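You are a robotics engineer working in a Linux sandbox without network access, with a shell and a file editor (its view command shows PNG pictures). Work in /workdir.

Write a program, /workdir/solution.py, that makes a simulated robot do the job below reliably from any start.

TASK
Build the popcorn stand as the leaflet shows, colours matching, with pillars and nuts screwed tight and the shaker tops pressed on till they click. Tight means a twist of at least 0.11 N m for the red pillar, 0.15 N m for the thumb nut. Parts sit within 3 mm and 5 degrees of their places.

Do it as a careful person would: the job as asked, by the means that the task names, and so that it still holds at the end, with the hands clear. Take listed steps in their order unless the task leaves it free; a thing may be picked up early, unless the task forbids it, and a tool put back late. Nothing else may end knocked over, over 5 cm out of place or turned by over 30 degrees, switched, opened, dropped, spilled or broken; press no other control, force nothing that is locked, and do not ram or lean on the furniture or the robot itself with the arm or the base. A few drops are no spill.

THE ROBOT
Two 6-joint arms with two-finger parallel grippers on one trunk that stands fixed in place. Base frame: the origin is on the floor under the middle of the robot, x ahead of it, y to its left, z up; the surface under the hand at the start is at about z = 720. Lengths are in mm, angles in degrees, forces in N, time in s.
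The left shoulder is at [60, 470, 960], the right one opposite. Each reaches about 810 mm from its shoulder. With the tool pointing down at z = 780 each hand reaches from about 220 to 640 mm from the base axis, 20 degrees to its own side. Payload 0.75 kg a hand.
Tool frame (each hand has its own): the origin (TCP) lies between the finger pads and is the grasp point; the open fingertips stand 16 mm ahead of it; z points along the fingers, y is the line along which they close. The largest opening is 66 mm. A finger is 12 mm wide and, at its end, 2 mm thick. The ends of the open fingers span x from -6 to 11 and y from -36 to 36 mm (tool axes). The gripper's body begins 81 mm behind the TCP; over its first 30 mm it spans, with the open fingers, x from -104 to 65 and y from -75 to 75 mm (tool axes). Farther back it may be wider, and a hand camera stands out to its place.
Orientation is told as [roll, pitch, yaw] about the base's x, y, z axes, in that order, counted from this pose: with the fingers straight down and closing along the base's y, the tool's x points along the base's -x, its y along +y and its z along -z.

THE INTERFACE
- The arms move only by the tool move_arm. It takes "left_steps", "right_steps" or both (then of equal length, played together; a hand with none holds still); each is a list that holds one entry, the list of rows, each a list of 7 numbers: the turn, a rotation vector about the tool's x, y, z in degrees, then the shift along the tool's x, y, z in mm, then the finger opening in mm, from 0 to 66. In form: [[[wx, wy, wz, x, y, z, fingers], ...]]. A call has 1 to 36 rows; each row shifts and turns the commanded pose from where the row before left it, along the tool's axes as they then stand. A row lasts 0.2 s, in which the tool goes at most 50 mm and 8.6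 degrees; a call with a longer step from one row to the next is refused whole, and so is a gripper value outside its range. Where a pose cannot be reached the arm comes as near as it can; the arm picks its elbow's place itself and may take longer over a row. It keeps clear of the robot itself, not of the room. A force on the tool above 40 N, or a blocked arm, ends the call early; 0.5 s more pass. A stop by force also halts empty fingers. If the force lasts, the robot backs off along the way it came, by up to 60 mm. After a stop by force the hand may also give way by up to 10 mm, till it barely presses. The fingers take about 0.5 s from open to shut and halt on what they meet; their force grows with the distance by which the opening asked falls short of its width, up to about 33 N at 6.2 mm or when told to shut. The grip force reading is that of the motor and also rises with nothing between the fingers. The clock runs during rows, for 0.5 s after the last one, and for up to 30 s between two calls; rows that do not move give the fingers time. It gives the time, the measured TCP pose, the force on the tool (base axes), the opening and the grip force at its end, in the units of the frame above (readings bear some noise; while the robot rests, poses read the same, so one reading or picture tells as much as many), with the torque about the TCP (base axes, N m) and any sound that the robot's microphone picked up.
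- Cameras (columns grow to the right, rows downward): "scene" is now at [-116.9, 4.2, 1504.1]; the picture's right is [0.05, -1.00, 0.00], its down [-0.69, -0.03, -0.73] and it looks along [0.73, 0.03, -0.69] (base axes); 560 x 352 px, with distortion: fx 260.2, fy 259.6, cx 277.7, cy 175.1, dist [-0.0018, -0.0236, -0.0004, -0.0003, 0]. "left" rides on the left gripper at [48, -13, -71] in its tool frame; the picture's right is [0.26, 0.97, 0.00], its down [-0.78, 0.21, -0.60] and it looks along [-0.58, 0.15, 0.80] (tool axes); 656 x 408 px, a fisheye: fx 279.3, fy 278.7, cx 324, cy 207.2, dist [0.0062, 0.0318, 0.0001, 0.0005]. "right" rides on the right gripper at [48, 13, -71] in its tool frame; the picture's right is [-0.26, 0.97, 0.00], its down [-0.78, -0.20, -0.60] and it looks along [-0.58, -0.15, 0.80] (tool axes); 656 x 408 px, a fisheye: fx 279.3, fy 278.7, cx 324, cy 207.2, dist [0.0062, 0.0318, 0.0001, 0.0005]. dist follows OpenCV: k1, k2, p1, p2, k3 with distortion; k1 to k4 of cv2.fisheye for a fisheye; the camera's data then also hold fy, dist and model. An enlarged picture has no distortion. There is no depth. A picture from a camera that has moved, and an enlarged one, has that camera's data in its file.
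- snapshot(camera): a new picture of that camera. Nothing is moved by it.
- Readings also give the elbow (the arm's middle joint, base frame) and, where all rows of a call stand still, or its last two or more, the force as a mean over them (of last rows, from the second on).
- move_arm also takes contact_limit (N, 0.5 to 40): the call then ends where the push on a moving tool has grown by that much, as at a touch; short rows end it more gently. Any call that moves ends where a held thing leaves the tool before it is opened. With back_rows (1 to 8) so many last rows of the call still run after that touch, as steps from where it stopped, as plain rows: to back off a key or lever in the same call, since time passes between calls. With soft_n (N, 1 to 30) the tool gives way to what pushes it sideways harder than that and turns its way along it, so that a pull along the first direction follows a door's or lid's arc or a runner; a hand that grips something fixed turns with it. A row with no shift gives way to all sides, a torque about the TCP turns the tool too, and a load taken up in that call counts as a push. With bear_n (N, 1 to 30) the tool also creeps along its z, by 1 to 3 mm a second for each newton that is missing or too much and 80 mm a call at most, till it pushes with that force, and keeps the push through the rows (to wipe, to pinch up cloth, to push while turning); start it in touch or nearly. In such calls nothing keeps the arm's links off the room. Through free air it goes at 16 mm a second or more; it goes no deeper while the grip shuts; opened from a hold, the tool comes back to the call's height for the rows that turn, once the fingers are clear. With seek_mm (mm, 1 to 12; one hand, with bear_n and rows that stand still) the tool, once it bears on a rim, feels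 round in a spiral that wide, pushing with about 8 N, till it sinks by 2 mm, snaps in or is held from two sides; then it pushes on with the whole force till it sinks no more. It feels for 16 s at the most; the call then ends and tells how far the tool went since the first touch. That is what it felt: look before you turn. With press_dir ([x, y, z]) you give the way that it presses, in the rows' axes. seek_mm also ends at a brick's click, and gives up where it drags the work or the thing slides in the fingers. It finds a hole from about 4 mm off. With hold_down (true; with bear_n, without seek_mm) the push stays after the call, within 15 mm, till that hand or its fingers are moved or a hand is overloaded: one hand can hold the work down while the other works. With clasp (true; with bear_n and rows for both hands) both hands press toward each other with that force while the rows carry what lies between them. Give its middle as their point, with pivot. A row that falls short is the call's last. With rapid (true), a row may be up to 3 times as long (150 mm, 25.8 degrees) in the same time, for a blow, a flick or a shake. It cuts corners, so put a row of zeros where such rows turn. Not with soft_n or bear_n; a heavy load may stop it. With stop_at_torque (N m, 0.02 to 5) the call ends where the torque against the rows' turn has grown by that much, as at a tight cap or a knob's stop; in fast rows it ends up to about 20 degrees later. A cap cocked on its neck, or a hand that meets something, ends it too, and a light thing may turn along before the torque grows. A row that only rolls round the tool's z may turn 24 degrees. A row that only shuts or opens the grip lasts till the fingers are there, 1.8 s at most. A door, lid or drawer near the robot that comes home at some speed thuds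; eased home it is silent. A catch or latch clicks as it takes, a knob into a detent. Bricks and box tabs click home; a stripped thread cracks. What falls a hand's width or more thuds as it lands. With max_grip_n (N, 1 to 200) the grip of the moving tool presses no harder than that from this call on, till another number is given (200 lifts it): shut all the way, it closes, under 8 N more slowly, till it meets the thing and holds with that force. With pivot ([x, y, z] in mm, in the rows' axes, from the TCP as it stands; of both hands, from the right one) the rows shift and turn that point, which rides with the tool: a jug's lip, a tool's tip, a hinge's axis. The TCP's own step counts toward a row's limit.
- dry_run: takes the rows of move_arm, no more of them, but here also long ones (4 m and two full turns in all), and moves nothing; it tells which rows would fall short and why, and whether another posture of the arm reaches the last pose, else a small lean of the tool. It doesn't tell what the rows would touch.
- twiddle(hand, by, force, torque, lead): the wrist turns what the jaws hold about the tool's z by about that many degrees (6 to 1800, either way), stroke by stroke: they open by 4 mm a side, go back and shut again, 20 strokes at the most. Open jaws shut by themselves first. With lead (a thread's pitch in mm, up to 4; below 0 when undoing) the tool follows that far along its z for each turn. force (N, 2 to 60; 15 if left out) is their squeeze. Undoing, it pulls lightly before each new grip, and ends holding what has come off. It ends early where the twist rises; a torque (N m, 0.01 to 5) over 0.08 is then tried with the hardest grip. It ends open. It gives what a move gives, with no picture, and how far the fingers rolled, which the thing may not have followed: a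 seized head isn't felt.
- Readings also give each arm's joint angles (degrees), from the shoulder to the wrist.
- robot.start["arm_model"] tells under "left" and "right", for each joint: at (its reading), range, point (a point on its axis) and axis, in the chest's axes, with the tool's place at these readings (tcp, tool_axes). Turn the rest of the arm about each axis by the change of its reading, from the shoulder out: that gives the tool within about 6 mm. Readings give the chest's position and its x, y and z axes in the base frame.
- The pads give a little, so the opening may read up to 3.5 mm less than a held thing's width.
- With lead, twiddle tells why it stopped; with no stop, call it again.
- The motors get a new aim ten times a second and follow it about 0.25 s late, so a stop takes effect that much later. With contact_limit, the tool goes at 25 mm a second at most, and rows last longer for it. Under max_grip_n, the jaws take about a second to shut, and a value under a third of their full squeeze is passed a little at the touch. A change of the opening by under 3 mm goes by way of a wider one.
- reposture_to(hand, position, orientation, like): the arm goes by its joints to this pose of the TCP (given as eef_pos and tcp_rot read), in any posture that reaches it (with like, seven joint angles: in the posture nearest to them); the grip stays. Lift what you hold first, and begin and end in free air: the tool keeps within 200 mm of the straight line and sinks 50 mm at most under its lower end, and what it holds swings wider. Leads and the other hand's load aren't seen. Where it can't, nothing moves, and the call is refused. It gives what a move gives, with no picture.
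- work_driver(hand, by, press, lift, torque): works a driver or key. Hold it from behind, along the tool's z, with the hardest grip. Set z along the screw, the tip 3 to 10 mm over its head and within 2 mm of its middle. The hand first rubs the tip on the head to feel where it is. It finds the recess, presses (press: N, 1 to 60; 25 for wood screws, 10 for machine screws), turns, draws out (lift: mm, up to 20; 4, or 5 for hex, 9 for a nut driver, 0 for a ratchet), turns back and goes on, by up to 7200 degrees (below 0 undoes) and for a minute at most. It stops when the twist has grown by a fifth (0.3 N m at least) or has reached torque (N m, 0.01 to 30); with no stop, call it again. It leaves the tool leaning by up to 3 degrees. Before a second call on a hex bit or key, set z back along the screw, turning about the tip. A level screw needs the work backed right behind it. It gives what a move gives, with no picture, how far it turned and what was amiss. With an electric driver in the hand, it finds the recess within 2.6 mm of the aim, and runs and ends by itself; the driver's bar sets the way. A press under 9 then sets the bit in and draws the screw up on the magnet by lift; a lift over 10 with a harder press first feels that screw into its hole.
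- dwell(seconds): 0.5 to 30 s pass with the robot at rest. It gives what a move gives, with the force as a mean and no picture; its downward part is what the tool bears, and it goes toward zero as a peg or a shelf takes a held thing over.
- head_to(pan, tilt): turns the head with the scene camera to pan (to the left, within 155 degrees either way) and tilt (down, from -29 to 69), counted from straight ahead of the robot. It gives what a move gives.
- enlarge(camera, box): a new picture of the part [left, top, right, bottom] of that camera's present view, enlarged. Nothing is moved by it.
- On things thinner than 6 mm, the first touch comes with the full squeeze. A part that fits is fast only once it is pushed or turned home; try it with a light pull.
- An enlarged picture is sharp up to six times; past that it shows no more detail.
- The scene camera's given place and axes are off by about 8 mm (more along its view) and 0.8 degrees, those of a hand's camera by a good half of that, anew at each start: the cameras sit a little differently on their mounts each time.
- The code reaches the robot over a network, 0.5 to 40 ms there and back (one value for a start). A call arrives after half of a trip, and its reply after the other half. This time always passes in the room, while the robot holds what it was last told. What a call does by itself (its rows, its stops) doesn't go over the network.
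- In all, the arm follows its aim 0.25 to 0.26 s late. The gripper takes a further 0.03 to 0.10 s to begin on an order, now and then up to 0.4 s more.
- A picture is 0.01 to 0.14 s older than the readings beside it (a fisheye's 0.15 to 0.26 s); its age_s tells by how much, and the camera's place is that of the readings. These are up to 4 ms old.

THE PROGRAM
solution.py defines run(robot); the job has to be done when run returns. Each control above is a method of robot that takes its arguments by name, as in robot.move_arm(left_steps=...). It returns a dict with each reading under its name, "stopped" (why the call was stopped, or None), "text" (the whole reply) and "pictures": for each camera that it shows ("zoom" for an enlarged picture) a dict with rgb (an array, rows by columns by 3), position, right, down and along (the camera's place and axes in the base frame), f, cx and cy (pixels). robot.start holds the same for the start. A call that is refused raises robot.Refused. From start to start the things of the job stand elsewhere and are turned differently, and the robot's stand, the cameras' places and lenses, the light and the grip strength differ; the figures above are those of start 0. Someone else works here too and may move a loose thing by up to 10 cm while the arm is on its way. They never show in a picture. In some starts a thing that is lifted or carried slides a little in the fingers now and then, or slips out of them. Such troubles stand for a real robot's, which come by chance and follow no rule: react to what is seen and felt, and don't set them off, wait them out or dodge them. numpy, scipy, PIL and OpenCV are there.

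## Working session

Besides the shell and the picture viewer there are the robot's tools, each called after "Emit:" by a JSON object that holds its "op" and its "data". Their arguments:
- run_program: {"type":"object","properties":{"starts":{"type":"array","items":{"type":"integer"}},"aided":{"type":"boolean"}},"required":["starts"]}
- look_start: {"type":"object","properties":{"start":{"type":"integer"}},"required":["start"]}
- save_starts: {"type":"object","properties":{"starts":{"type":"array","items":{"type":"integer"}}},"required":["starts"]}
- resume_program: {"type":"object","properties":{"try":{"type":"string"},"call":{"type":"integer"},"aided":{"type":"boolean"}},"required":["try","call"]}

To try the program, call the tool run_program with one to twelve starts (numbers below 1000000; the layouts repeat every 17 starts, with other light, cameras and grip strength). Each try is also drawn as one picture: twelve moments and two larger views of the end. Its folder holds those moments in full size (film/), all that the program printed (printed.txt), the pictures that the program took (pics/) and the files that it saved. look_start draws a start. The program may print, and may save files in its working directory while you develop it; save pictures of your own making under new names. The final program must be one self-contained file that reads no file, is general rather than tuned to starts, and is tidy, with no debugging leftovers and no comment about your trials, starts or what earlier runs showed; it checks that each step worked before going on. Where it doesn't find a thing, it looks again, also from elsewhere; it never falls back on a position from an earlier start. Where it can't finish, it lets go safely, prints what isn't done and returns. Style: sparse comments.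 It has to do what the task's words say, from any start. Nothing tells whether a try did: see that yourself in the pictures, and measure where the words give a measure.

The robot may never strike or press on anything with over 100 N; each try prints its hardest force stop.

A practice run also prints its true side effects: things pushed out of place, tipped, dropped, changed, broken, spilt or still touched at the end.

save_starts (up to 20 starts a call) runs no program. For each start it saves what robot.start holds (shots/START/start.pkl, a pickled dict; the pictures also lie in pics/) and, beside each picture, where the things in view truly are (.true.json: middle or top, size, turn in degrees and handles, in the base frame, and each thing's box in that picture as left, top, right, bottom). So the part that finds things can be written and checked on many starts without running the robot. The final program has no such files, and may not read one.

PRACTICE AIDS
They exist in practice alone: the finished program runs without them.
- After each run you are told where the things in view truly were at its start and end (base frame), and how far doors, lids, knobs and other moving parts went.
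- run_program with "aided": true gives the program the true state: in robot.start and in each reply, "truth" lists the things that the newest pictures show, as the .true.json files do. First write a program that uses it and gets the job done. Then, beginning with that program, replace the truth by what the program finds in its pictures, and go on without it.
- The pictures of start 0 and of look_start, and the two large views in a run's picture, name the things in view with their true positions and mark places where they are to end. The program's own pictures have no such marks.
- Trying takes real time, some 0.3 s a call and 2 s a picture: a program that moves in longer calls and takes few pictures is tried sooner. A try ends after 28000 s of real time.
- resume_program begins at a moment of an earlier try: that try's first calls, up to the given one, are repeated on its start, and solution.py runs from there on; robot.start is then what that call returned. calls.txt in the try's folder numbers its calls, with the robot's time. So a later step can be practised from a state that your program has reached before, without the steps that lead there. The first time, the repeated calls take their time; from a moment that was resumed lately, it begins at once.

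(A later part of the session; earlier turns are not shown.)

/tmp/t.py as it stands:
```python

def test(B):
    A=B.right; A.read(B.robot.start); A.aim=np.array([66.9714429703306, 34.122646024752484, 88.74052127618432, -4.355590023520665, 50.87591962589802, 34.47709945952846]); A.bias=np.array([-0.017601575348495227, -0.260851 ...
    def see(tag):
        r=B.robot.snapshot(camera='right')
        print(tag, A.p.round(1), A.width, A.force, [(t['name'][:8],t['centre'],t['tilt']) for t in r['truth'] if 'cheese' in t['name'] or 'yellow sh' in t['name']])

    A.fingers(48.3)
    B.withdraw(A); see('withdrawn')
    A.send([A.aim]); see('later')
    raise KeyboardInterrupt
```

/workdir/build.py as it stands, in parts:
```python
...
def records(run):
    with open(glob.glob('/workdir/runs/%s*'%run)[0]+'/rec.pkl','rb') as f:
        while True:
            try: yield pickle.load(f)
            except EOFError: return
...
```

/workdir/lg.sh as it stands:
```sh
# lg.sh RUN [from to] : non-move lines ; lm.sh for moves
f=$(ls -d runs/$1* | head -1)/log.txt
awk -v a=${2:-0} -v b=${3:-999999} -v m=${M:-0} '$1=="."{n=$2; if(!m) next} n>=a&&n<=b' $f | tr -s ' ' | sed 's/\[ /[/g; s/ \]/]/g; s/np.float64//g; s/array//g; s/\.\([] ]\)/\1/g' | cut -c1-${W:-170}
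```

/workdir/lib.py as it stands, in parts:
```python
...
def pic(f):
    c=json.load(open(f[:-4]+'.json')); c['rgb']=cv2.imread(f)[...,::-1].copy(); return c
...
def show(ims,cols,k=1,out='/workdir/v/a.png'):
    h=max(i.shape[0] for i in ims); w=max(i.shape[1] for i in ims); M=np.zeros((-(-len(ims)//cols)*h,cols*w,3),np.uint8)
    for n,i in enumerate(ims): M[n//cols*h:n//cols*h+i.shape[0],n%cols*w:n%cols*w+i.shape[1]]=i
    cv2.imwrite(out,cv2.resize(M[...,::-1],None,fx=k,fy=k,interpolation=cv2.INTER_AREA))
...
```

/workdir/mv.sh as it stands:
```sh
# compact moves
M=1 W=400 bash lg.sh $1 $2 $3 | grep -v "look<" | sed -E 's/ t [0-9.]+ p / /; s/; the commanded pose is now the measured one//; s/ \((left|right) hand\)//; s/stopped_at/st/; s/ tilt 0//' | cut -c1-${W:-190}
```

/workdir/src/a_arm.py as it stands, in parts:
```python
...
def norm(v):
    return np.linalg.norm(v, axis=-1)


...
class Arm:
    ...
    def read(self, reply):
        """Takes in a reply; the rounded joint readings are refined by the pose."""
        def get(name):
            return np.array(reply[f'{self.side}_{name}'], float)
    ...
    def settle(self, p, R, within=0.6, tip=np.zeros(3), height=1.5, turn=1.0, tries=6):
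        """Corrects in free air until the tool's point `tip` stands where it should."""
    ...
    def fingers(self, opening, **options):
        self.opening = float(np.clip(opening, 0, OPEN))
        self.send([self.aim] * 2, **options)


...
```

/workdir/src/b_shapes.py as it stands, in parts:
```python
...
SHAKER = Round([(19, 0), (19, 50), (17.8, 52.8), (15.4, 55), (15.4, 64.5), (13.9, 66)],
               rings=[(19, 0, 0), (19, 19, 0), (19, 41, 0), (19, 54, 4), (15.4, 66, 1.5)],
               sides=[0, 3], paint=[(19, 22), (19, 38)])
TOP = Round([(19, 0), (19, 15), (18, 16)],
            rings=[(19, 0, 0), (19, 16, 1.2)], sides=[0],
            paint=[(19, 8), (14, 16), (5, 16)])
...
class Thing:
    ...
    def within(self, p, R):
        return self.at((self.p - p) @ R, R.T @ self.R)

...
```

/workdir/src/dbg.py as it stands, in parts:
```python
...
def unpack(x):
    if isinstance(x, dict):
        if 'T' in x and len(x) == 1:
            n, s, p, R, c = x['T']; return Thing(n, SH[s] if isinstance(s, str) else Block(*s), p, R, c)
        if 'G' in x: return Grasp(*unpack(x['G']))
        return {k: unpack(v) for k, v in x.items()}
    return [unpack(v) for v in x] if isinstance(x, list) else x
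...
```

Emit:
{"op": "resume_program", "data": {"try": "043_start1067", "call": 1346, "aided": true}}

```text
start 1067: the program ran to its end; ended at 1620 s after 5 calls; force stops 0; side effects: none; picture: runs/045_start1067/film.png
truly, at the start (base frame, mm): popcorn stand base middle [553.0, -9.0, 736.0], turned -82.0 degrees; tub rack middle [558.0, 295.0, 749.0], turned -90.0 degrees; popcorn sign middle [658.0, 295.0, 775.0], turned -90.0 degrees; blue striped popcorn tub middle [702.0, -508.0, 763.0], turned -126.0 degrees; salt shaker middle [381.0, -122.0, 753.0], turned -134.0 degrees; yellow striped popcorn tub middle [308.0, -301.0, 763.0], turned 26.0 degrees; cheese shaker middle [744.0, -361.0, 739.0], turned -90.0 degrees; red striped popcorn tub middle [449.0, -287.0, 772.0], turned 158.0 degrees; chilli shaker middle [760.0, -283.0, 753.0], turned -120.0 degrees; red pillar middle [446.0, 449.0, 751.0], turned 72.0 degrees; thumb nut middle [375.0, 111.0, 730.0], turned 37.0 degrees; red pillar middle [385.0, 58.0, 751.0], turned 136.0 degrees; thumb nut middle [401.0, -14.0, 730.0], turned 149.0 degrees; blue shaker top middle [545.0, -307.0, 737.0], turned 121.0 degrees; yellow shaker top middle [457.0, -495.0, 728.0], turned -179.0 degrees; red shaker top middle [565.0, -517.0, 728.0], turned -51.0 degrees
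truly, at the end (base frame, mm): popcorn stand base middle [316.0, -29.0, 736.0], turned -87.0 degrees; tub rack middle [345.0, -28.0, 788.0], turned -87.0 degrees; popcorn sign middle [380.0, -26.0, 820.0], turned -87.0 degrees; blue striped popcorn tub middle [334.0, 38.0, 783.0], turned -62.0 degrees; salt shaker middle [260.0, 33.0, 765.0], turned -81.0 degrees; yellow striped popcorn tub middle [338.0, -28.0, 783.0], turned -143.0 degrees; cheese shaker middle [272.0, -47.0, 768.0], turned -65.0 degrees; red striped popcorn tub middle [341.0, -94.0, 783.0], turned -170.0 degrees; chilli shaker middle [266.0, -99.0, 765.0], turned -111.0 degrees; red pillar middle [332.0, 91.0, 771.0], turned 104.0 degrees; thumb nut middle [332.0, 91.0, 802.0], turned 51.0 degrees; thumb nut middle [344.0, -147.0, 802.0], turned -145.0 degrees; blue shaker top middle [260.0, 33.0, 796.0], turned 173.0 degrees; yellow shaker top middle [282.0, -66.0, 790.0], turned -143.0 degrees; red shaker top middle [565.0, -517.0, 728.0], turned -51.0 degrees; green parts board middle [550.0, -305.0, 724.0], turned -90.0 degrees
withdrawn [258.9 -31.2 860.3] 47.9 [ 1.2  1.7 -5. ] [('cheese s', [272.0, -47.0, 768.0], 44), ('yellow s', [282.0, -66.0, 790.0], 44)]
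later [259.  -31.  860.7] 47.9 [ 0.8  2.3 -4.4] [('cheese s', [272.0, -47.0, 768.0], 44), ('yellow s', [282.0, -66.0, 790.0], 44)]
t 1620.2 []
```

```bash
cd /workdir && export OMP_NUM_THREADS=1 && sed -i "s/A.fingers(48.3)/A.fingers(48.3); see('open'); A.send([A.aim]); see('open2')/" /tmp/t.py && python build.py dev from=043_start1067:1310 test=/tmp/t.py
```

```text
resume at call 1310
2267 lines
```

Emit:
{"op": "resume_program", "data": {"try": "043_start1067", "call": 1346, "aided": true}}

```text
start 1067: the program ran to its end; ended at 1621 s after 8 calls; force stops 0; side effects: none; picture: runs/046_start1067/film.png
truly, at the start (base frame, mm): popcorn stand base middle [553.0, -9.0, 736.0], turned -82.0 degrees; tub rack middle [558.0, 295.0, 749.0], turned -90.0 degrees; popcorn sign middle [658.0, 295.0, 775.0], turned -90.0 degrees; blue striped popcorn tub middle [702.0, -508.0, 763.0], turned -126.0 degrees; salt shaker middle [381.0, -122.0, 753.0], turned -134.0 degrees; yellow striped popcorn tub middle [308.0, -301.0, 763.0], turned 26.0 degrees; cheese shaker middle [744.0, -361.0, 739.0], turned -90.0 degrees; red striped popcorn tub middle [449.0, -287.0, 772.0], turned 158.0 degrees; chilli shaker middle [760.0, -283.0, 753.0], turned -120.0 degrees; red pillar middle [446.0, 449.0, 751.0], turned 72.0 degrees; thumb nut middle [375.0, 111.0, 730.0], turned 37.0 degrees; red pillar middle [385.0, 58.0, 751.0], turned 136.0 degrees; thumb nut middle [401.0, -14.0, 730.0], turned 149.0 degrees; blue shaker top middle [545.0, -307.0, 737.0], turned 121.0 degrees; yellow shaker top middle [457.0, -495.0, 728.0], turned -179.0 degrees; red shaker top middle [565.0, -517.0, 728.0], turned -51.0 degrees
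truly, at the end (base frame, mm): popcorn stand base middle [316.0, -29.0, 736.0], turned -87.0 degrees; tub rack middle [345.0, -28.0, 788.0], turned -87.0 degrees; popcorn sign middle [380.0, -26.0, 820.0], turned -87.0 degrees; blue striped popcorn tub middle [334.0, 38.0, 783.0], turned -62.0 degrees; salt shaker middle [260.0, 33.0, 765.0], turned -81.0 degrees; yellow striped popcorn tub middle [338.0, -28.0, 783.0], turned -143.0 degrees; cheese shaker middle [273.0, -48.0, 768.0], turned -65.0 degrees; red striped popcorn tub middle [341.0, -94.0, 783.0], turned -170.0 degrees; chilli shaker middle [266.0, -99.0, 765.0], turned -111.0 degrees; red pillar middle [332.0, 91.0, 771.0], turned 104.0 degrees; thumb nut middle [332.0, 91.0, 802.0], turned 51.0 degrees; thumb nut middle [344.0, -147.0, 802.0], turned -145.0 degrees; blue shaker top middle [260.0, 33.0, 796.0], turned 173.0 degrees; yellow shaker top middle [282.0, -67.0, 791.0], turned -143.0 degrees; red shaker top middle [565.0, -517.0, 728.0], turned -51.0 degrees; green parts board middle [550.0, -305.0, 724.0], turned -90.0 degrees
open [261.4 -30.6 805.2] 47.9 [-0.9 -4.1 -0.7] [('cheese s', [262.0, -29.0, 767.0], 5), ('yellow s', [261.0, -26.0, 798.0], 5)]
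open2 [261.4 -30.4 805.3] 47.9 [-1.5 -3.2 -0.4] [('cheese s', [262.0, -29.0, 767.0], 5), ('yellow s', [261.0, -26.0, 798.0], 5)]
withdrawn [259.9 -31.9 860.3] 47.9 [ 0.5  0.7 -5.8] [('cheese s', [273.0, -48.0, 768.0], 42), ('yellow s', [282.0, -67.0, 791.0], 42)]
later [259.9 -31.7 860.7] 47.9 [ 0.1  0.8 -4.9] [('cheese s', [273.0, -48.0, 768.0], 42), ('yellow s', [282.0, -67.0, 791.0], 42)]
t 1621.0 []
```

```bash
cd /workdir && export OMP_NUM_THREADS=1 && cat > ttop.py <<'E'
from lib import *
out=[]
for d in sorted(glob.glob('runs/04[0123]_*')):
    try: rs=[unpack(r) for r in records(d[5:])]
    except Exception as e: continue
    V={r['n']:r for r in rs if r['kind']=='view'}
    last=None
    for r in rs:
        if r['kind']=='fit' and r['who']=='check_hold' and r['thing'].shape is TOP: last=r
        if r['kind']=='fit' and r['who']=='sight' and r['thing'].shape is SHAKER: sh=r['found']
        if r['kind']=='move' and 'push_home' in r['who'] and last:
            v=V[last['views'][0]['V']]; h=last['found'].within(v['p'],v['R'])
            out.append((round(r['p'][2]-sh.p[2]-56,1),round(h.p[2],1),round(h.p[0],1),round(180-h.tilt,1),r['width'],d[5:],last['thing'].name)); last=None
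out.sort()
for o in out[:12]+out[-3:]: print(*o)
print(len(out),np.percentile([o[0] for o in out],[10,50,90]),np.percentile([o[1] for o in out],[10,50,90]))
E
python ttop.py; python - <<'E'
from lib import *
fs=sorted(glob.glob('runs/046_start1067/pics/*right.png')); print(fs)
f2=sorted(glob.glob('runs/044_start1067/pics/*right.png'))
show([pic(f)['rgb'][60:300,180:480] for f in (f2[-4],f2[-3],fs[-4])],3,1.5)
E
```

```text
['runs/046_start1067/pics/1410_right.png', 'runs/046_start1067/pics/1412_right.png', 'runs/046_start1067/pics/1414_right.png', 'runs/046_start1067/pics/1416_right.png']Traceback (most recent call last):
  File "/workdir/ttop.py", line 13, in <module>
    out.append((round(r['p'][2]-sh.p[2]-56,1),round(h.p[2],1),round(h.p[0],1),round(180-h.tilt,1),r['width'],d[5:],last['thing'].name)); last=None
                                ^^
NameError: name 'sh' is not defined. Did you mean: 'SH'?
```

View /workdir/v/a.png

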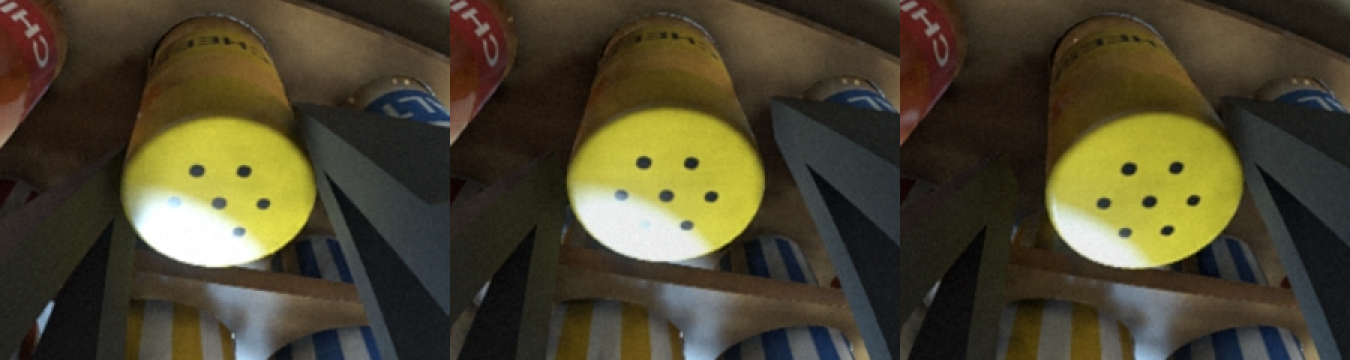

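```bash
cd /workdir && export OMP_NUM_THREADS=1 && sed -i 's/04\[0123\]/04[23]/' ttop.py && python ttop.py
```

```text
  File "/workdir/ttop.py", line 13, in <module>
    out.append((round(r['p'][2]-sh.p[2]-56,1),round(h.p[2],1),round(h.p[0],1),round(180-h.tilt,1),r['width'],d[5:],last['thing'].name)); last=None
                                ^^
NameError: name 'sh' is not defined. Did you mean: 'SH'?
```

```bash
cd /workdir && export OMP_NUM_THREADS=1 && sed -i "s/and r\['thing'\].shape is TOP: last=r/: last=r if r['thing'].shape is TOP else None/" ttop.py && python ttop.py
```

```text
16.3 17.3 0.7 1.5 36.7 042_start1042 red top
16.4 16.9 0.8 0.7 35.6 043_start1060 red top
16.5 16.6 0.1 3.0 36.0 043_start1067 yellow top
16.5 17.0 -0.4 3.4 37.1 042_start1040 yellow top
16.5 18.1 0.1 0.5 36.2 043_start1061 blue top
16.5 18.8 -0.7 0.3 36.0 042_start1042 blue top
16.7 17.8 -0.8 0.3 36.8 042_start1037 red top
16.8 18.1 -1.6 0.7 36.6 042_start1051 yellow top
17.2 18.2 0.3 1.0 36.8 042_start1046 blue top
17.6 18.2 0.4 0.3 36.8 043_start1062 yellow top
17.6 18.4 -0.2 1.5 37.0 043_start1069 blue top
17.6 19.2 -0.8 0.2 36.7 042_start1053 red top
21.7 21.0 0.2 2.5 36.7 042_start1052 yellow top
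23.6 23.9 0.5 1.3 36.8 042_start1038 yellow top
25.9 27.4 0.4 1.1 36.7 042_start1049 blue top
55 [16.58 19.1  21.18] [18.1  19.7  22.34]
```

```bash
cd /workdir && export OMP_NUM_THREADS=1 && python - <<'E'
s=open('/tmp/t.py').read()
head=s[:s.index('    A.fingers(48.3)')].replace("[(t['name'][:8],t['centre'],t['tilt']) for t in r['truth'] if 'cheese' in t['name'] or 'yellow sh' in t['name']]","[(t['centre'],t['tilt']) for t in r['truth'] if 'yellow sh' in t['name']]")
open('/tmp/head.py','w').write(head)
open('/tmp/t.py','w').write(head+'''    A.fingers(48.3); see('open')
    for i in range(6):
        A.fingers(0); A.fingers(48.3); see('again')
    raise KeyboardInterrupt
''')
E
python build.py dev from=043_start1067:1310 test=/tmp/t.py
```

```text
resume at call 1310
2267 lines
```

Emit:
{"op": "resume_program", "data": {"try": "043_start1067", "call": 1346, "aided": true}}

```text
start 1067: the program ran to its end; ended at 1632 s after 20 calls; force stops 0; side effects: none; picture: runs/047_start1067/film.png
truly, at the start (base frame, mm): popcorn stand base middle [553.0, -9.0, 736.0], turned -82.0 degrees; tub rack middle [558.0, 295.0, 749.0], turned -90.0 degrees; popcorn sign middle [658.0, 295.0, 775.0], turned -90.0 degrees; blue striped popcorn tub middle [702.0, -508.0, 763.0], turned -126.0 degrees; salt shaker middle [381.0, -122.0, 753.0], turned -134.0 degrees; yellow striped popcorn tub middle [308.0, -301.0, 763.0], turned 26.0 degrees; cheese shaker middle [744.0, -361.0, 739.0], turned -90.0 degrees; red striped popcorn tub middle [449.0, -287.0, 772.0], turned 158.0 degrees; chilli shaker middle [760.0, -283.0, 753.0], turned -120.0 degrees; red pillar middle [446.0, 449.0, 751.0], turned 72.0 degrees; thumb nut middle [375.0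, 111.0, 730.0], turned 37.0 degrees; red pillar middle [385.0, 58.0, 751.0], turned 136.0 degrees; thumb nut middle [401.0, -14.0, 730.0], turned 149.0 degrees; blue shaker top middle [545.0, -307.0, 737.0], turned 121.0 degrees; yellow shaker top middle [457.0, -495.0, 728.0], turned -179.0 degrees; red shaker top middle [565.0, -517.0, 728.0], turned -51.0 degrees
truly, at the end (base frame, mm): popcorn stand base middle [316.0, -29.0, 736.0], turned -87.0 degrees; tub rack middle [345.0, -28.0, 788.0], turned -87.0 degrees; popcorn sign middle [380.0, -26.0, 820.0], turned -87.0 degrees; blue striped popcorn tub middle [334.0, 38.0, 783.0], turned -62.0 degrees; salt shaker middle [260.0, 33.0, 765.0], turned -81.0 degrees; yellow striped popcorn tub middle [338.0, -28.0, 783.0], turned -143.0 degrees; cheese shaker middle [264.0, -32.0, 765.0], turned -58.0 degrees; red striped popcorn tub middle [341.0, -94.0, 783.0], turned -170.0 degrees; chilli shaker middle [267.0, -97.0, 765.0], turned -110.0 degrees; red pillar middle [332.0, 91.0, 771.0], turned 104.0 degrees; thumb nut middle [332.0, 91.0, 802.0], turned 51.0 degrees; red pillar middle [344.0, -147.0, 771.0], turned -58.0 degrees; thumb nut middle [344.0, -147.0, 802.0], turned -145.0 degrees; blue shaker top middle [260.0, 33.0, 796.0], turned 173.0 degrees; yellow shaker top middle [264.0, -32.0, 796.0], turned -132.0 degrees; green parts board middle [550.0, -305.0, 724.0], turned -90.0 degrees
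open [261.4 -30.6 805.2] 47.9 [-0.9 -4.1 -0.7] [([261.0, -26.0, 798.0], 5)]
again [261.5 -30.4 805.4] 47.9 [0.1 1.  0. ] [([263.0, -31.0, 796.0], 0)]
again [261.6 -30.2 805.4] 47.9 [0.1 0.4 0.1] [([263.0, -31.0, 796.0], 0)]
again [261.7 -30.  805.5] 47.9 [ 0.5  0.2 -0.2] [([260.0, -26.0, 798.0], 5)]
again [261.9 -30.  805.5] 47.9 [-0.8  0.6 -0.8] [([260.0, -26.0, 798.0], 5)]
again [262.2 -29.9 805.6] 47.9 [ 0.9  1.3 -0.4] [([263.0, -31.0, 796.0], 0)]
again [261.9 -30.2 805.8] 48.5 [-1.7 -4.6 -0.5] [([264.0, -32.0, 796.0], 0)]
t 1631.9 []
```

```bash
cd /workdir && export OMP_NUM_THREADS=1 && python - <<'E'
head=open('/tmp/head.py').read()
open('/tmp/t.py','w').write(head+'''    p,R=A.p,A.R
    def tilt():
        t=[t for t in B.robot.snapshot(camera='right')['truth'] if 'yellow sh' in t['name']][0]
        return int(t['tilt']), int(t['yaw'])
    A.fingers(48.3); res={}
    def free():
        for i in range(8):
            if tilt()[0]<2: return i
            A.fingers(39); A.fingers(48.3)
        A.fingers(0); A.fingers(48.3)
        return 9
    print('freed after',free())
    for rnd in range(3):
      for v,dz in (('A',0),('B',0),('C',0),('D',2),('E',4),('F',-1.5)):
        A.settle(p+dz*Z,R,0.7,height=0.5)
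        for i in range(4):
            A.fingers(0,max_grip_n=200)
            if v=='B': A.fingers(39.5)
            if v=='C': A.fingers(0,max_grip_n=4)
            A.fingers(48.3); t=tilt()
            res.setdefault(v,[]).append('%d/%d'%t+('*%d'%free() if t[0]>1 else ''))
    for v in res: print(v,*res[v])
    raise KeyboardInterrupt
''')
E
python build.py dev from=043_start1067:1310 test=/tmp/t.py
```

```text
resume at call 1310
2286 lines
```

Emit:
{"op": "resume_program", "data": {"try": "043_start1067", "call": 1346, "aided": true}}

```text
start 1067: the program ran to its end; ended at 1865 s after 319 calls; force stops 0; side effects: none; picture: runs/048_start1067/film.png
truly, at the start (base frame, mm): popcorn stand base middle [553.0, -9.0, 736.0], turned -82.0 degrees; tub rack middle [558.0, 295.0, 749.0], turned -90.0 degrees; popcorn sign middle [658.0, 295.0, 775.0], turned -90.0 degrees; blue striped popcorn tub middle [702.0, -508.0, 763.0], turned -126.0 degrees; salt shaker middle [381.0, -122.0, 753.0], turned -134.0 degrees; yellow striped popcorn tub middle [308.0, -301.0, 763.0], turned 26.0 degrees; cheese shaker middle [744.0, -361.0, 739.0], turned -90.0 degrees; red striped popcorn tub middle [449.0, -287.0, 772.0], turned 158.0 degrees; chilli shaker middle [760.0, -283.0, 753.0], turned -120.0 degrees; red pillar middle [446.0, 449.0, 751.0], turned 72.0 degrees; thumb nut middle [375.0, 111.0, 730.0], turned 37.0 degrees; red pillar middle [385.0, 58.0, 751.0], turned 136.0 degrees; thumb nut middle [401.0, -14.0, 730.0], turned 149.0 degrees; blue shaker top middle [545.0, -307.0, 737.0], turned 121.0 degrees; yellow shaker top middle [457.0, -495.0, 728.0], turned -179.0 degrees; red shaker top middle [565.0, -517.0, 728.0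], turned -51.0 degrees
truly, at the end (base frame, mm): popcorn stand base middle [316.0, -29.0, 736.0], turned -87.0 degrees; tub rack middle [345.0, -28.0, 788.0], turned -87.0 degrees; popcorn sign middle [380.0, -26.0, 820.0], turned -87.0 degrees; blue striped popcorn tub middle [334.0, 38.0, 783.0], turned -62.0 degrees; salt shaker middle [260.0, 33.0, 765.0], turned -81.0 degrees; yellow striped popcorn tub middle [338.0, -28.0, 783.0], turned -143.0 degrees; cheese shaker middle [263.0, -31.0, 765.0], turned -58.0 degrees; red striped popcorn tub middle [341.0, -94.0, 783.0], turned -170.0 degrees; chilli shaker middle [267.0, -97.0, 765.0], turned -111.0 degrees; red pillar middle [332.0, 91.0, 771.0], turned 104.0 degrees; thumb nut middle [332.0, 91.0, 802.0], turned 51.0 degrees; red pillar middle [344.0, -147.0, 771.0], turned -58.0 degrees; thumb nut middle [344.0, -147.0, 802.0], turned -145.0 degrees; blue shaker top middle [260.0, 33.0, 796.0], turned 173.0 degrees; yellow shaker top middle [263.0, -31.0, 796.0], turned -132.0 degrees; green parts board middle [550.0, -305.0, 724.0], turned -90.0 degrees
freed after 1
A 0/-133 0/-133 0/-133 0/-133 0/-132 0/-132 0/-132 0/-132 0/-132 0/-132 0/-132 0/-132
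B 0/-132 4/-132*1 0/-133 4/-132*1 0/-132 0/-132 0/-132 0/-131 0/-132 0/-132 0/-132 0/-132
C 0/-131 0/-131 0/-131 0/-131 0/-131 0/-132 0/-131 5/-132*1 0/-132 0/-132 0/-133 0/-132
D 0/-131 0/-131 0/-131 0/-132 0/-132 0/-132 0/-132 0/-132 0/-132 0/-132 0/-133 0/-133
E 0/-132 0/-132 0/-132 0/-132 0/-133 0/-133 0/-133 0/-133 0/-133 0/-133 0/-133 0/-133
F 0/-132 0/-132 0/-132 0/-132 0/-133 0/-133 0/-133 0/-133 0/-133 0/-133 0/-133 0/-132
t 1865.1 []
```

```bash
cd /workdir && bash mv.sh 043_start1061 1232 1275 | cut -c1-150; echo; bash lg.sh 043_start1069 1148 1175; echo; bash lg.sh 043_start1070 122 150; echo; bash lg.sh 043_start1057 1172 1200; echo;  bash lg.sh 043_start1057 1448 1480
```

```text
  1232 r withdraw<release 6 [259 -19.4 835.8] z [0.8 0.2] q6 -120 F [-0.1 2 -5.6] T [0.17 -0.11 0] w 48.4 0.0 
 fit 1234 sight base 0.72 d [0.2 0.2 -0.2] r [-0.4 -0 0] 
 fit 1234 sight base 0.91 d [0.1 0.3 -0.1] r [-0.1 0 0.2] 
 fit 1234 on_seat yellow shaker 0.85 d [-0.2 -0.2 1.1] r [0.1 0 -0] 
 on seat yellow shaker 0.85 [-0.24 -0.18 1.1] 0.1
STEP 1234 t 1521.5 real 2392 mount red shaker
  1235 r travel<go 16 [531.7 -219 887] z [31.3 11.5] q6 -104 F [0.8 0.7 2.7] T [-0.1 0.14 -0.07] w 66.0 0.0 
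 fit 1237 spot red shaker 0.84 d [-2.3 1.4 -0.1] r [-0.7 0.9 -0] 
 spot 1237 red shaker 0.84 [581.2 -188.2 760.6] tilt 1 
  1238 r travel<go 13 [581.7 -186.5 839.9] z [0.2 -0.7] q6 -101 F [2 2.1 2.4] T [-0.15 0.14 0] w 66.0 0.0 
 fit 1240 grip red shaker 0.76 d [-1.7 -0.6 -0] r [-0.1 0.5 -0] 
  1241 r slide<grip 3 [579.2 -189 804.7] z [-0.1 -0.9] q6 -101 F [0.5 0.5 2.8] T [-0.04 0.22 -0.04] w 66.0 0.1 
 fit 1243 grip red shaker 0.79 d [0.1 -0 0.9] r [0.6 0.1 -0] 
  1244 r fingers<grip 2 [577.6 -190.1 798] z [-0.3 -1] q6 -101 F [6.9 4.1 1.2] T [-0.02 0.2 -0.01] w 58.0 0.1 
  1245 r slide<grip 3 [580.6 -189.4 776.3] z [-0.1 -0.4] q6 -101 F [-11.7 -7 1] T [-0.13 0.12 0.01] w 58.0 0.1 
  1246 r settle<grip 1 [580.2 -188.8 775.6] z [-0.2 -0.2] q6 -101 F [-10.8 -6.4 2.7] T [-0.16 0.18 -0.04] w 58.0 0.0 
  1247 r settle<grip 1 [580.4 -188.7 775.6] z [-0.2 -0.2] q6 -101 F [-9.5 -4.1 2.1] T [-0.13 0.14 -0.01] w 58.0 0.1 
  1248 r settle<grip 1 [581.7 -187.9 775.4] z [0.2 -0] q6 -101 F [2.2 1 2.8] T [-0.17 0.16 -0.01] w 58.0 0.0 
  1249 r settle<grip 1 [581.4 -188.1 774.7] z [0.1 0] q6 -101 F [-2.7 -1 2.5] T [-0.09 0.05 0.01] w 58.0 0.1 
  1250 r settle<grip 1 [577.3 -188.4 769.5] z [-0.9 -0.1] q6 -101 F [-10.1 -5.1 2.7] T [0.06 -0.16 0.01] w 58.0 0.1 
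  1251 r settle<grip 1 [577.5 -190.3 767.9] z [-0.7 -0.5] q6 -101 F [17.3 8.9 -4] T [-0.03 0.16 -0.03] w 58.0 0.0 
SETBACK 1251 the fingers did not get round the red shaker
  1252 r let_go<recover 1 [575.5 -191.2 763.9] z [-1 -0.7] q6 -101 F [1.6 2 -1.8] T [0.05 -0.15 0.03] w 58.0 0.0 
  1253 r fingers<let_go 2 [576.2 -191.1 766.8] z [-1 -0.7] q6 -101 F [-0.7 -1.9 -1.5] T [-0.01 -0.09 0.02] w 66.0 0.0 
  1254 r withdraw<recover 6 [574.3 -190.5 815.6] z [-1.6 -0.8] q6 -101 F [2.9 1.1 -5.6] T [0.04 -0.18 0.02] w 66.0 0.0 
STEP 1254 t 1544.0 real 2410 mount red shaker
  1256 r travel<go 13 [296.7 -9.1 921.7] z [16.1 -6] q6 -84 F [4.5 13.1 -0.6] T [-0.13 0.11 -0.1] w 66.0 0.0 
 fit 1258 spot base 0.75 d [-0.6 0.5 0.1] r [-0 0.2 -0.2] 
 spot 1258 base 0.75 [311.1 -24.3 730.1] 
  1259 r travel<go 12 [508.3 -172 881.3] z [36.3 -11.5] q6 -47 F [-1.6 -0.8 1.9] T [-0.05 0.07 -0.2] w 66.0 0.1 
 fit 1261 spot red shaker 0.83 d [1.7 0.1 -0.3] r [0.4 0.2 -0] 
 spot 1261 red shaker 0.83 [581.3 -188.7 761.1] 
  1262 r travel<go 12 [582.4 -191.7 834.3] z [-0.6 -0] q6 -51 F [5.2 3.4 1.5] T [-0.08 0.15 -0.02] w 66.0 0.1 
 fit 1264 grip red shaker 0.83 d [-1.6 0 0.3] r [-0.1 0.2 -0] 
  1265 r slide<grip 3 [581 -188.6 806.2] z [-0.2 -0.3] q6 -51 F [-0.7 -1 3.1] T [-0.03 0.2 0] w 66.0 0.0 
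 fit 1267 grip red shaker 0.82 d [-0 -0.1 0] r [0.2 -0.4 -0] 
  1268 r fingers<grip 2 [579.7 -189 802] z [-0.6 -0.6] q6 -51 F [-13.3 -8.1 0.9] T [0.05 -0.23 0.03] w 58.0 0.2 
  1269 r slide<grip 4 [581.6 -188.3 776.8] z [-0.3 0] q6 -51 F [0.9 1.1 3.4] T [-0.16 0.13 -0.03] w 58.0 0.1 
  1270 r settle<grip 1 [581.3 -188.6 775.6] z [-0.6 -0.1] q6 -51 F [-12.6 -7.8 1.1] T [0.04 -0.19 0] w 58.0 0.1 
  1271 r settle<grip 1 [577.8 -189.5 766.1] z [-1 -0.2] q6 -51 F [16.3 10.1 -4.1] T [-0.18 0.09 0] w 58.0 0.1 
  1272 r settle<grip 1 [578.9 -189.4 770] z [-0.7 -0.1] q6 -51 F [11.3 6.4 -4.3] T [-0.05 0.19 -0.04] w 58.0 0.1 
  1273 r settle<grip 1 [579 -189.4 770.3] z [-0.7 -0.1] q6 -51 F [5.8 2.8 -3.9] T [0.07 0.01 -0.01] w 58.0 0.0 
  1274 r settle<grip 1 [580.8 -188.5 774.8] z [-0.4 0.1] q6 -51 F [-1.3 -0.6 -4] T [0.14 -0.16 -0.03] w 58.0 0.0 
  1275 r settle<grip 1 [581 -188.5 775] z [-0.4 0.1] q6 -51 F [2.9 1.4 -3.1] T [0.04 0.04 0] w 58.0 0.1 

 fit 1150 sight base 0.70 d [-0.1 0.2 0.1] r [-0.5 -0 0.1] 
 fit 1150 sight base 0.92 d [0 0.1 0.2] r [-0 0 0.1] 
 fit 1150 on_seat yellow shaker 0.85 d [0.2 0.8 0.9] r [0.1 0.3 -0] 
 on seat yellow shaker 0.85 [0.18 0.8 0.91] 0.3
STEP 1150 t 1413.7 real 2149 mount red shaker
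 fit 1153 spot red shaker 0.80 d [-1.8 -0.7 -1.5] r [-1.7 0.6 -0] 
 spot 1153 red shaker 0.80 [621.7 -280 761] tilt 1 
 fit 1157 grip red shaker 0.81 d [4 1 0.3] r [0.3 0.9 -0] 
SETBACK 1157 the red shaker has to be taken another way
STEP 1157 t 1423.4 real 2160 mount red shaker
 fit 1161 spot base 0.73 d [1.8 1.4 -0.5] r [-0.9 0.4 0.4] 
 spot 1161 base 0.73 [309.9 -30.9 729.5] tilt 1 
 shift red shaker ('right', (0.4), ([445., -335., 762]), 0)
 fit 1164 grip red shaker 0.80 d [-3.2 -1.5 0.6] r [-0 -0.7 0] 
 fit 1168 grip red shaker 0.85 d [-0.1 -0.1 1.2] r [1.1 -0.5 0] 
 fit 1175 check_hold red shaker 0.84 d [0.3 -0 -0.1] r [-0.3 0.7 0] 

 fit 129 spot right nut 0.95 d [-2.2 -0.6 0.1] r [2.5 -0.3 0.1] 
 spot 129 right nut 0.95 [408.3 162.8 734.6] tilt 30 
 shift right nut ('right', (7.7), ([280., -275., 730]), 0)
 fit 133 grip right nut 0.87 d [-0.1 1.6 -1.4] r [6.8 -11.9 0.1] 
SETBACK 133 the right nut has to be taken another way
STEP 133 t 219.4 real 381 place_base
 fit 137 spot base 0.92 d [-0.3 -0.3 -0.3] r [0 -0.2 -0] 
 spot 137 base 0.92 [474.2 -11.8 729.7] tilt 0 
 shift right nut ('right', (10.4), ([280., -275., 730]), 0)
 fit 140 grip right nut 0.86 d [-0.5 -0.5 -2] r [2.5 -3 0] 
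 fit 144 grip right nut 0.85 d [0.6 -0.8 0.9] r [-2.6 13.9 1.2] 

 fit 1176 sight base 0.74 d [0.2 0.1 -0] r [0 0.3 -0] 
 fit 1176 sight rack 0.55 d [0.1 0 0.3] r [-0 -0 -0.2] 
 fit 1176 on_seat red tub 0.71 d [1.9 1.4 -0.3] r [-0.4 0.2 0] 
 on seat red tub 0.71 [1.86 1.39 -0.28] 0.5
STEP 1176 t 1467.3 real 2228 mount blue shaker
 fit 1179 spot blue shaker 0.83 d [-3.3 -1.1 0.4] r [0.9 0.8 0] 
 spot 1179 blue shaker 0.83 [760.5 -270.3 754.5] tilt 2 
 shift blue shaker ('right', (6.3), ([505., -380., 762]), 0)
 fit 1183 grip blue shaker 0.75 d [1.8 1.1 -4.5] r [0.7 0.7 0] 
SETBACK 1183 the blue shaker has to be taken another way
STEP 1183 t 1479.8 real 2240 mount blue shaker
 fit 1187 spot base 0.69 d [0.3 -0.4 0.1] r [0 0.8 -0.1] 
 spot 1187 base 0.69 [318.4 -24.3 730.1] tilt 1 
 shift blue shaker ('right', (6.6), ([505., -380., 762]), 0)
 fit 1190 grip blue shaker 0.74 d [-0.1 2.1 -2.5] r [0.7 -0.2 0] 
 fit 1193 grip blue shaker 0.64 d [0.8 -0.5 -0.8] r [0.7 -0.8 0] 
 fit 1201 check_hold blue shaker 0.81 d [-1.5 -1 -0.3] r [-0.4 1.7 0] 

 fit 1449 spot red top 0.96 d [-5.4 -3.3 1.1] r [7.3 -8.7 0.1] 
 spot 1449 red top 0.96 [410.7 -436.5 737.9] tilt 9 
 fit 1452 grip red top 0.86 d [-0.5 -0.5 -1] r [0.8 -10.3 0] 
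 fit 1456 grip red top 0.63 d [0.4 0 -2.4] r [-0.9 -15.6 0] 
SETBACK 1456 the red top has to be taken another way
STEP 1456 t 1776.7 real 2583 mount red top
 fit 1460 spot base 0.69 d [-1.3 -1 -0.2] r [-0.1 1.3 -0.2] 
 spot 1460 base 0.69 [317.7 -23.6 729.8] tilt 1 
 fit 1464 grip red top 0.93 d [1.4 -0.5 -0.6] r [9.2 4.2 0.4] 
 fit 1468 grip red top 0.82 d [-0.9 0.8 -0.2] r [9.9 6.2 2.1] 
 fit 1474 check_hold red top 0.87 d [0.5 1.1 -0.4] r [1.9 1.3 0.6] 
 fit 1478 check_hold red top 0.86 d [-0.4 -0.6 -0.3] r [-0 0 0] 
 fit 1478 sight base 0.66 d [1.1 0.8 0.5] r [-0.3 0.5 0.2] 
 fit 1478 sight red shaker 0.78 d [0.8 -0.5 0] r [-0 0.1 -0] 
 fit 1481 check_hold red top 0.85 d [-0.4 -0.4 -0] r [-0 0.1 0] 
 fit 1481 sight base 0.62 d [0.5 0.2 0.9] r [-0.3 0.2 0] 
 fit 1481 sight red shaker 0.71 d [-0 0.3 -0] r [-0 -0 0] 
 insert red top 0 [260.28 -82.12 811.87]
```

```bash
cd /workdir && export OMP_NUM_THREADS=1 && cat > tdrift.py <<'E'
from lib import *
rows=[]
for d in sorted(glob.glob('runs/04[0123]_*')+glob.glob('runs/03[789]_*')):
    prev={}
    try: rs=list(records(d[5:]))
    except: continue
    for r in rs:
        if r['kind']!='move': continue
        o=prev.get(r['side']); prev[r['side']]=r
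        if o and abs(o['aim']-r['aim']).max()<1e-6 and (r['who'][0]=='look' or r['who']==['fingers','grip'] and r['width']>44):
            rows.append((r['aim'][2],r['raw'][2],r['raw'][1],norm(r['p']-o['p']),norm(r['force'][:2]),d[5:],r['n']))
a=np.array([r[:5] for r in rows])
for lo,hi in zip((0,20,22,24,26,28,30,33,36,40,50),(20,22,24,26,28,30,33,36,40,50,200)):
    m=(a[:,0]>=lo)&(a[:,0]<hi)
    if m.any(): print(lo,hi,m.sum(),np.percentile(a[m,3],[50,90,100]).round(1),np.percentile(a[m,4],[50,90,100]).round(1))
for r in sorted(rows):
    if r[0]<40 and r[3]>2: print(np.array(r[:5]).round(1),*r[5:])
for r in records('043_start1061'):
    if r['kind']=='move' and 1238<=r['n']<=1252: print(r['n'],r['aim'],r['raw'])
E
python tdrift.py
```

```text
20 22 2 [0.3 0.5 0.6] [ 7.7 11.1 11.9]
22 24 28 [0.4 2.6 5.6] [ 7.4 15.8 19.6]
24 26 11 [0.3 1.4 2.5] [10.9 14.5 16.2]
26 28 96 [0.2 0.9 4.9] [14.2 16.5 17.9]
28 30 135 [0.2 0.7 3.6] [14.7 17.1 20.1]
30 33 150 [0.3 1.2 4.4] [13.7 17.1 20.8]
33 36 149 [0.3 0.8 6.6] [13.6 18.  22.5]
36 40 195 [0.4 1.2 6.1] [10.4 15.9 21.8]
40 50 660 [0.4 1.3 5.7] [ 8.5 15.6 22.7]
50 200 9965 [0.3 0.9 5.8] [ 2.8  9.6 18.1]
[22.7 23.3 64.8  5.6  2. ] 042_start1052 1230
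[22.9 21.  66.9  5.5  9.4] 042_start1052 1252
[22.9 21.4 66.8  2.4 10. ] 042_start1052 1253
[23.8 25.9 63.7  3.2  5.4] 043_start1069 1155
[25.9 26.6 66.9  2.5  5.8] 041_start1026 1380
[26.8 27.7 53.3  2.   9.8] 043_start1067 17
[27.4 29.2 61.7  2.2  1.8] 042_start1052 1278
[27.8 26.2 67.3  3.1  1. ] 041_start1035 1486
[27.8 28.1 66.8  4.9  6.1] 041_start1035 1489
[27.8 26.8 56.9  3.3  9.9] 040_start1009 56
[28.  27.  61.6  2.8  6.5] 040_start1016 1172
[28.2 28.  51.5  3.6  3.2] 040_start1016 77
[29.9 28.9 60.1  2.5  8.6] 042_start1049 281
[30.4 30.9 60.3  4.4  7.8] 041_start1023 919
[31.  31.1 64.6  2.4  5.1] 040_start1006 1414
[32.3 33.6 57.3  3.4  4.1] 042_start1039 932
[32.8 33.7 57.6  2.6 16. ] 042_start1042 832
[33.  33.3 56.5  3.8  1.3] 040_start1006 1257
[33.  33.2 57.7  2.7  9.7] 041_start1030 397
[34.2 34.7 63.3  3.1 15.6] 043_start1061 1268
[35.1 37.2 62.5  6.6  8. ] 043_start1061 1244
[35.6 35.8 60.2  3.5  4.7] 043_start1067 900
[35.9 36.8 59.8  2.4  1.3] 041_start1027 1528
[36.1 36.4 65.   2.7  7.8] 042_start1051 142
[36.8 37.9 59.7  3.2  8.8] 043_start1057 1251
[37.  35.8 45.3  3.3  3.5] 043_start1061 78
[37.4 38.2 50.8  3.3  1.6] 042_start1052 1258
[37.6 36.8 61.6  3.4  9.6] 040_start1019 391
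[38.2 39.4 63.3  2.9  2.5] 040_start1013 200
[38.2 39.  63.8  6.1  6.4] 042_start1039 201
[38.7 39.3 61.6  5.6  6.7] 041_start1027 1518
[39.2 39.8 63.8  3.1  1.8] 042_start1042 1287
1238 [  30.33   60.74   31.39   -4.49   85.33 -103.82] [  30.38   61.99   30.1    -4.47   86.3  -104.06]
1239 [  30.33   60.74   31.39   -4.49   85.33 -103.82] [  30.38   61.98   30.17   -4.47   86.26 -104.06]
1241 [  30.25   62.31   35.14   -4.58   80.48 -103.81] [  30.26   62.38   36.09   -4.48   80.2  -104.07]
1242 [  30.25   62.31   35.14   -4.58   80.48 -103.81] [  30.27   62.41   36.09   -4.49   80.2  -104.06]
1244 [  30.25   62.31   35.14   -4.58   80.48 -103.81] [  30.24   62.47   37.2    -4.47   79.31 -104.08]
1245 [  30.01   64.32   35.89   -3.76   76.76 -104.3 ] [  30.02   64.79   36.76   -4.07   76.97 -104.27]
1246 [  30.01   64.48   35.89   -3.59   76.72 -104.37] [  30.01   64.84   36.78   -3.85   76.9  -104.24]
1247 [  30.01   64.55   35.9    -3.54   76.68 -104.41] [  30.01   64.88   36.7    -3.85   76.91 -104.24]
1248 [  30.01   64.64   35.9    -3.52   76.73 -104.45] [  30.02   64.92   36.68   -3.85   76.47 -104.24]
1249 [  30.01   64.7    35.9    -3.51   76.97 -104.49] [  29.99   64.98   36.68   -3.77   76.5  -104.26]
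1250 [  30.01   64.64   36.78   -3.44   76.92 -104.56] [  30.02   65.24   37.2    -3.37   76.65 -104.66]
1251 [  30.01   63.02   36.78   -3.86   76.47 -104.3 ] [  30.02   65.03   37.92   -3.88   76.13 -104.14]
1252 [  30.13   63.87   37.3    -3.81   76.36 -104.3 ] [  30.03   64.99   38.79   -3.88   75.6  -104.46]
```

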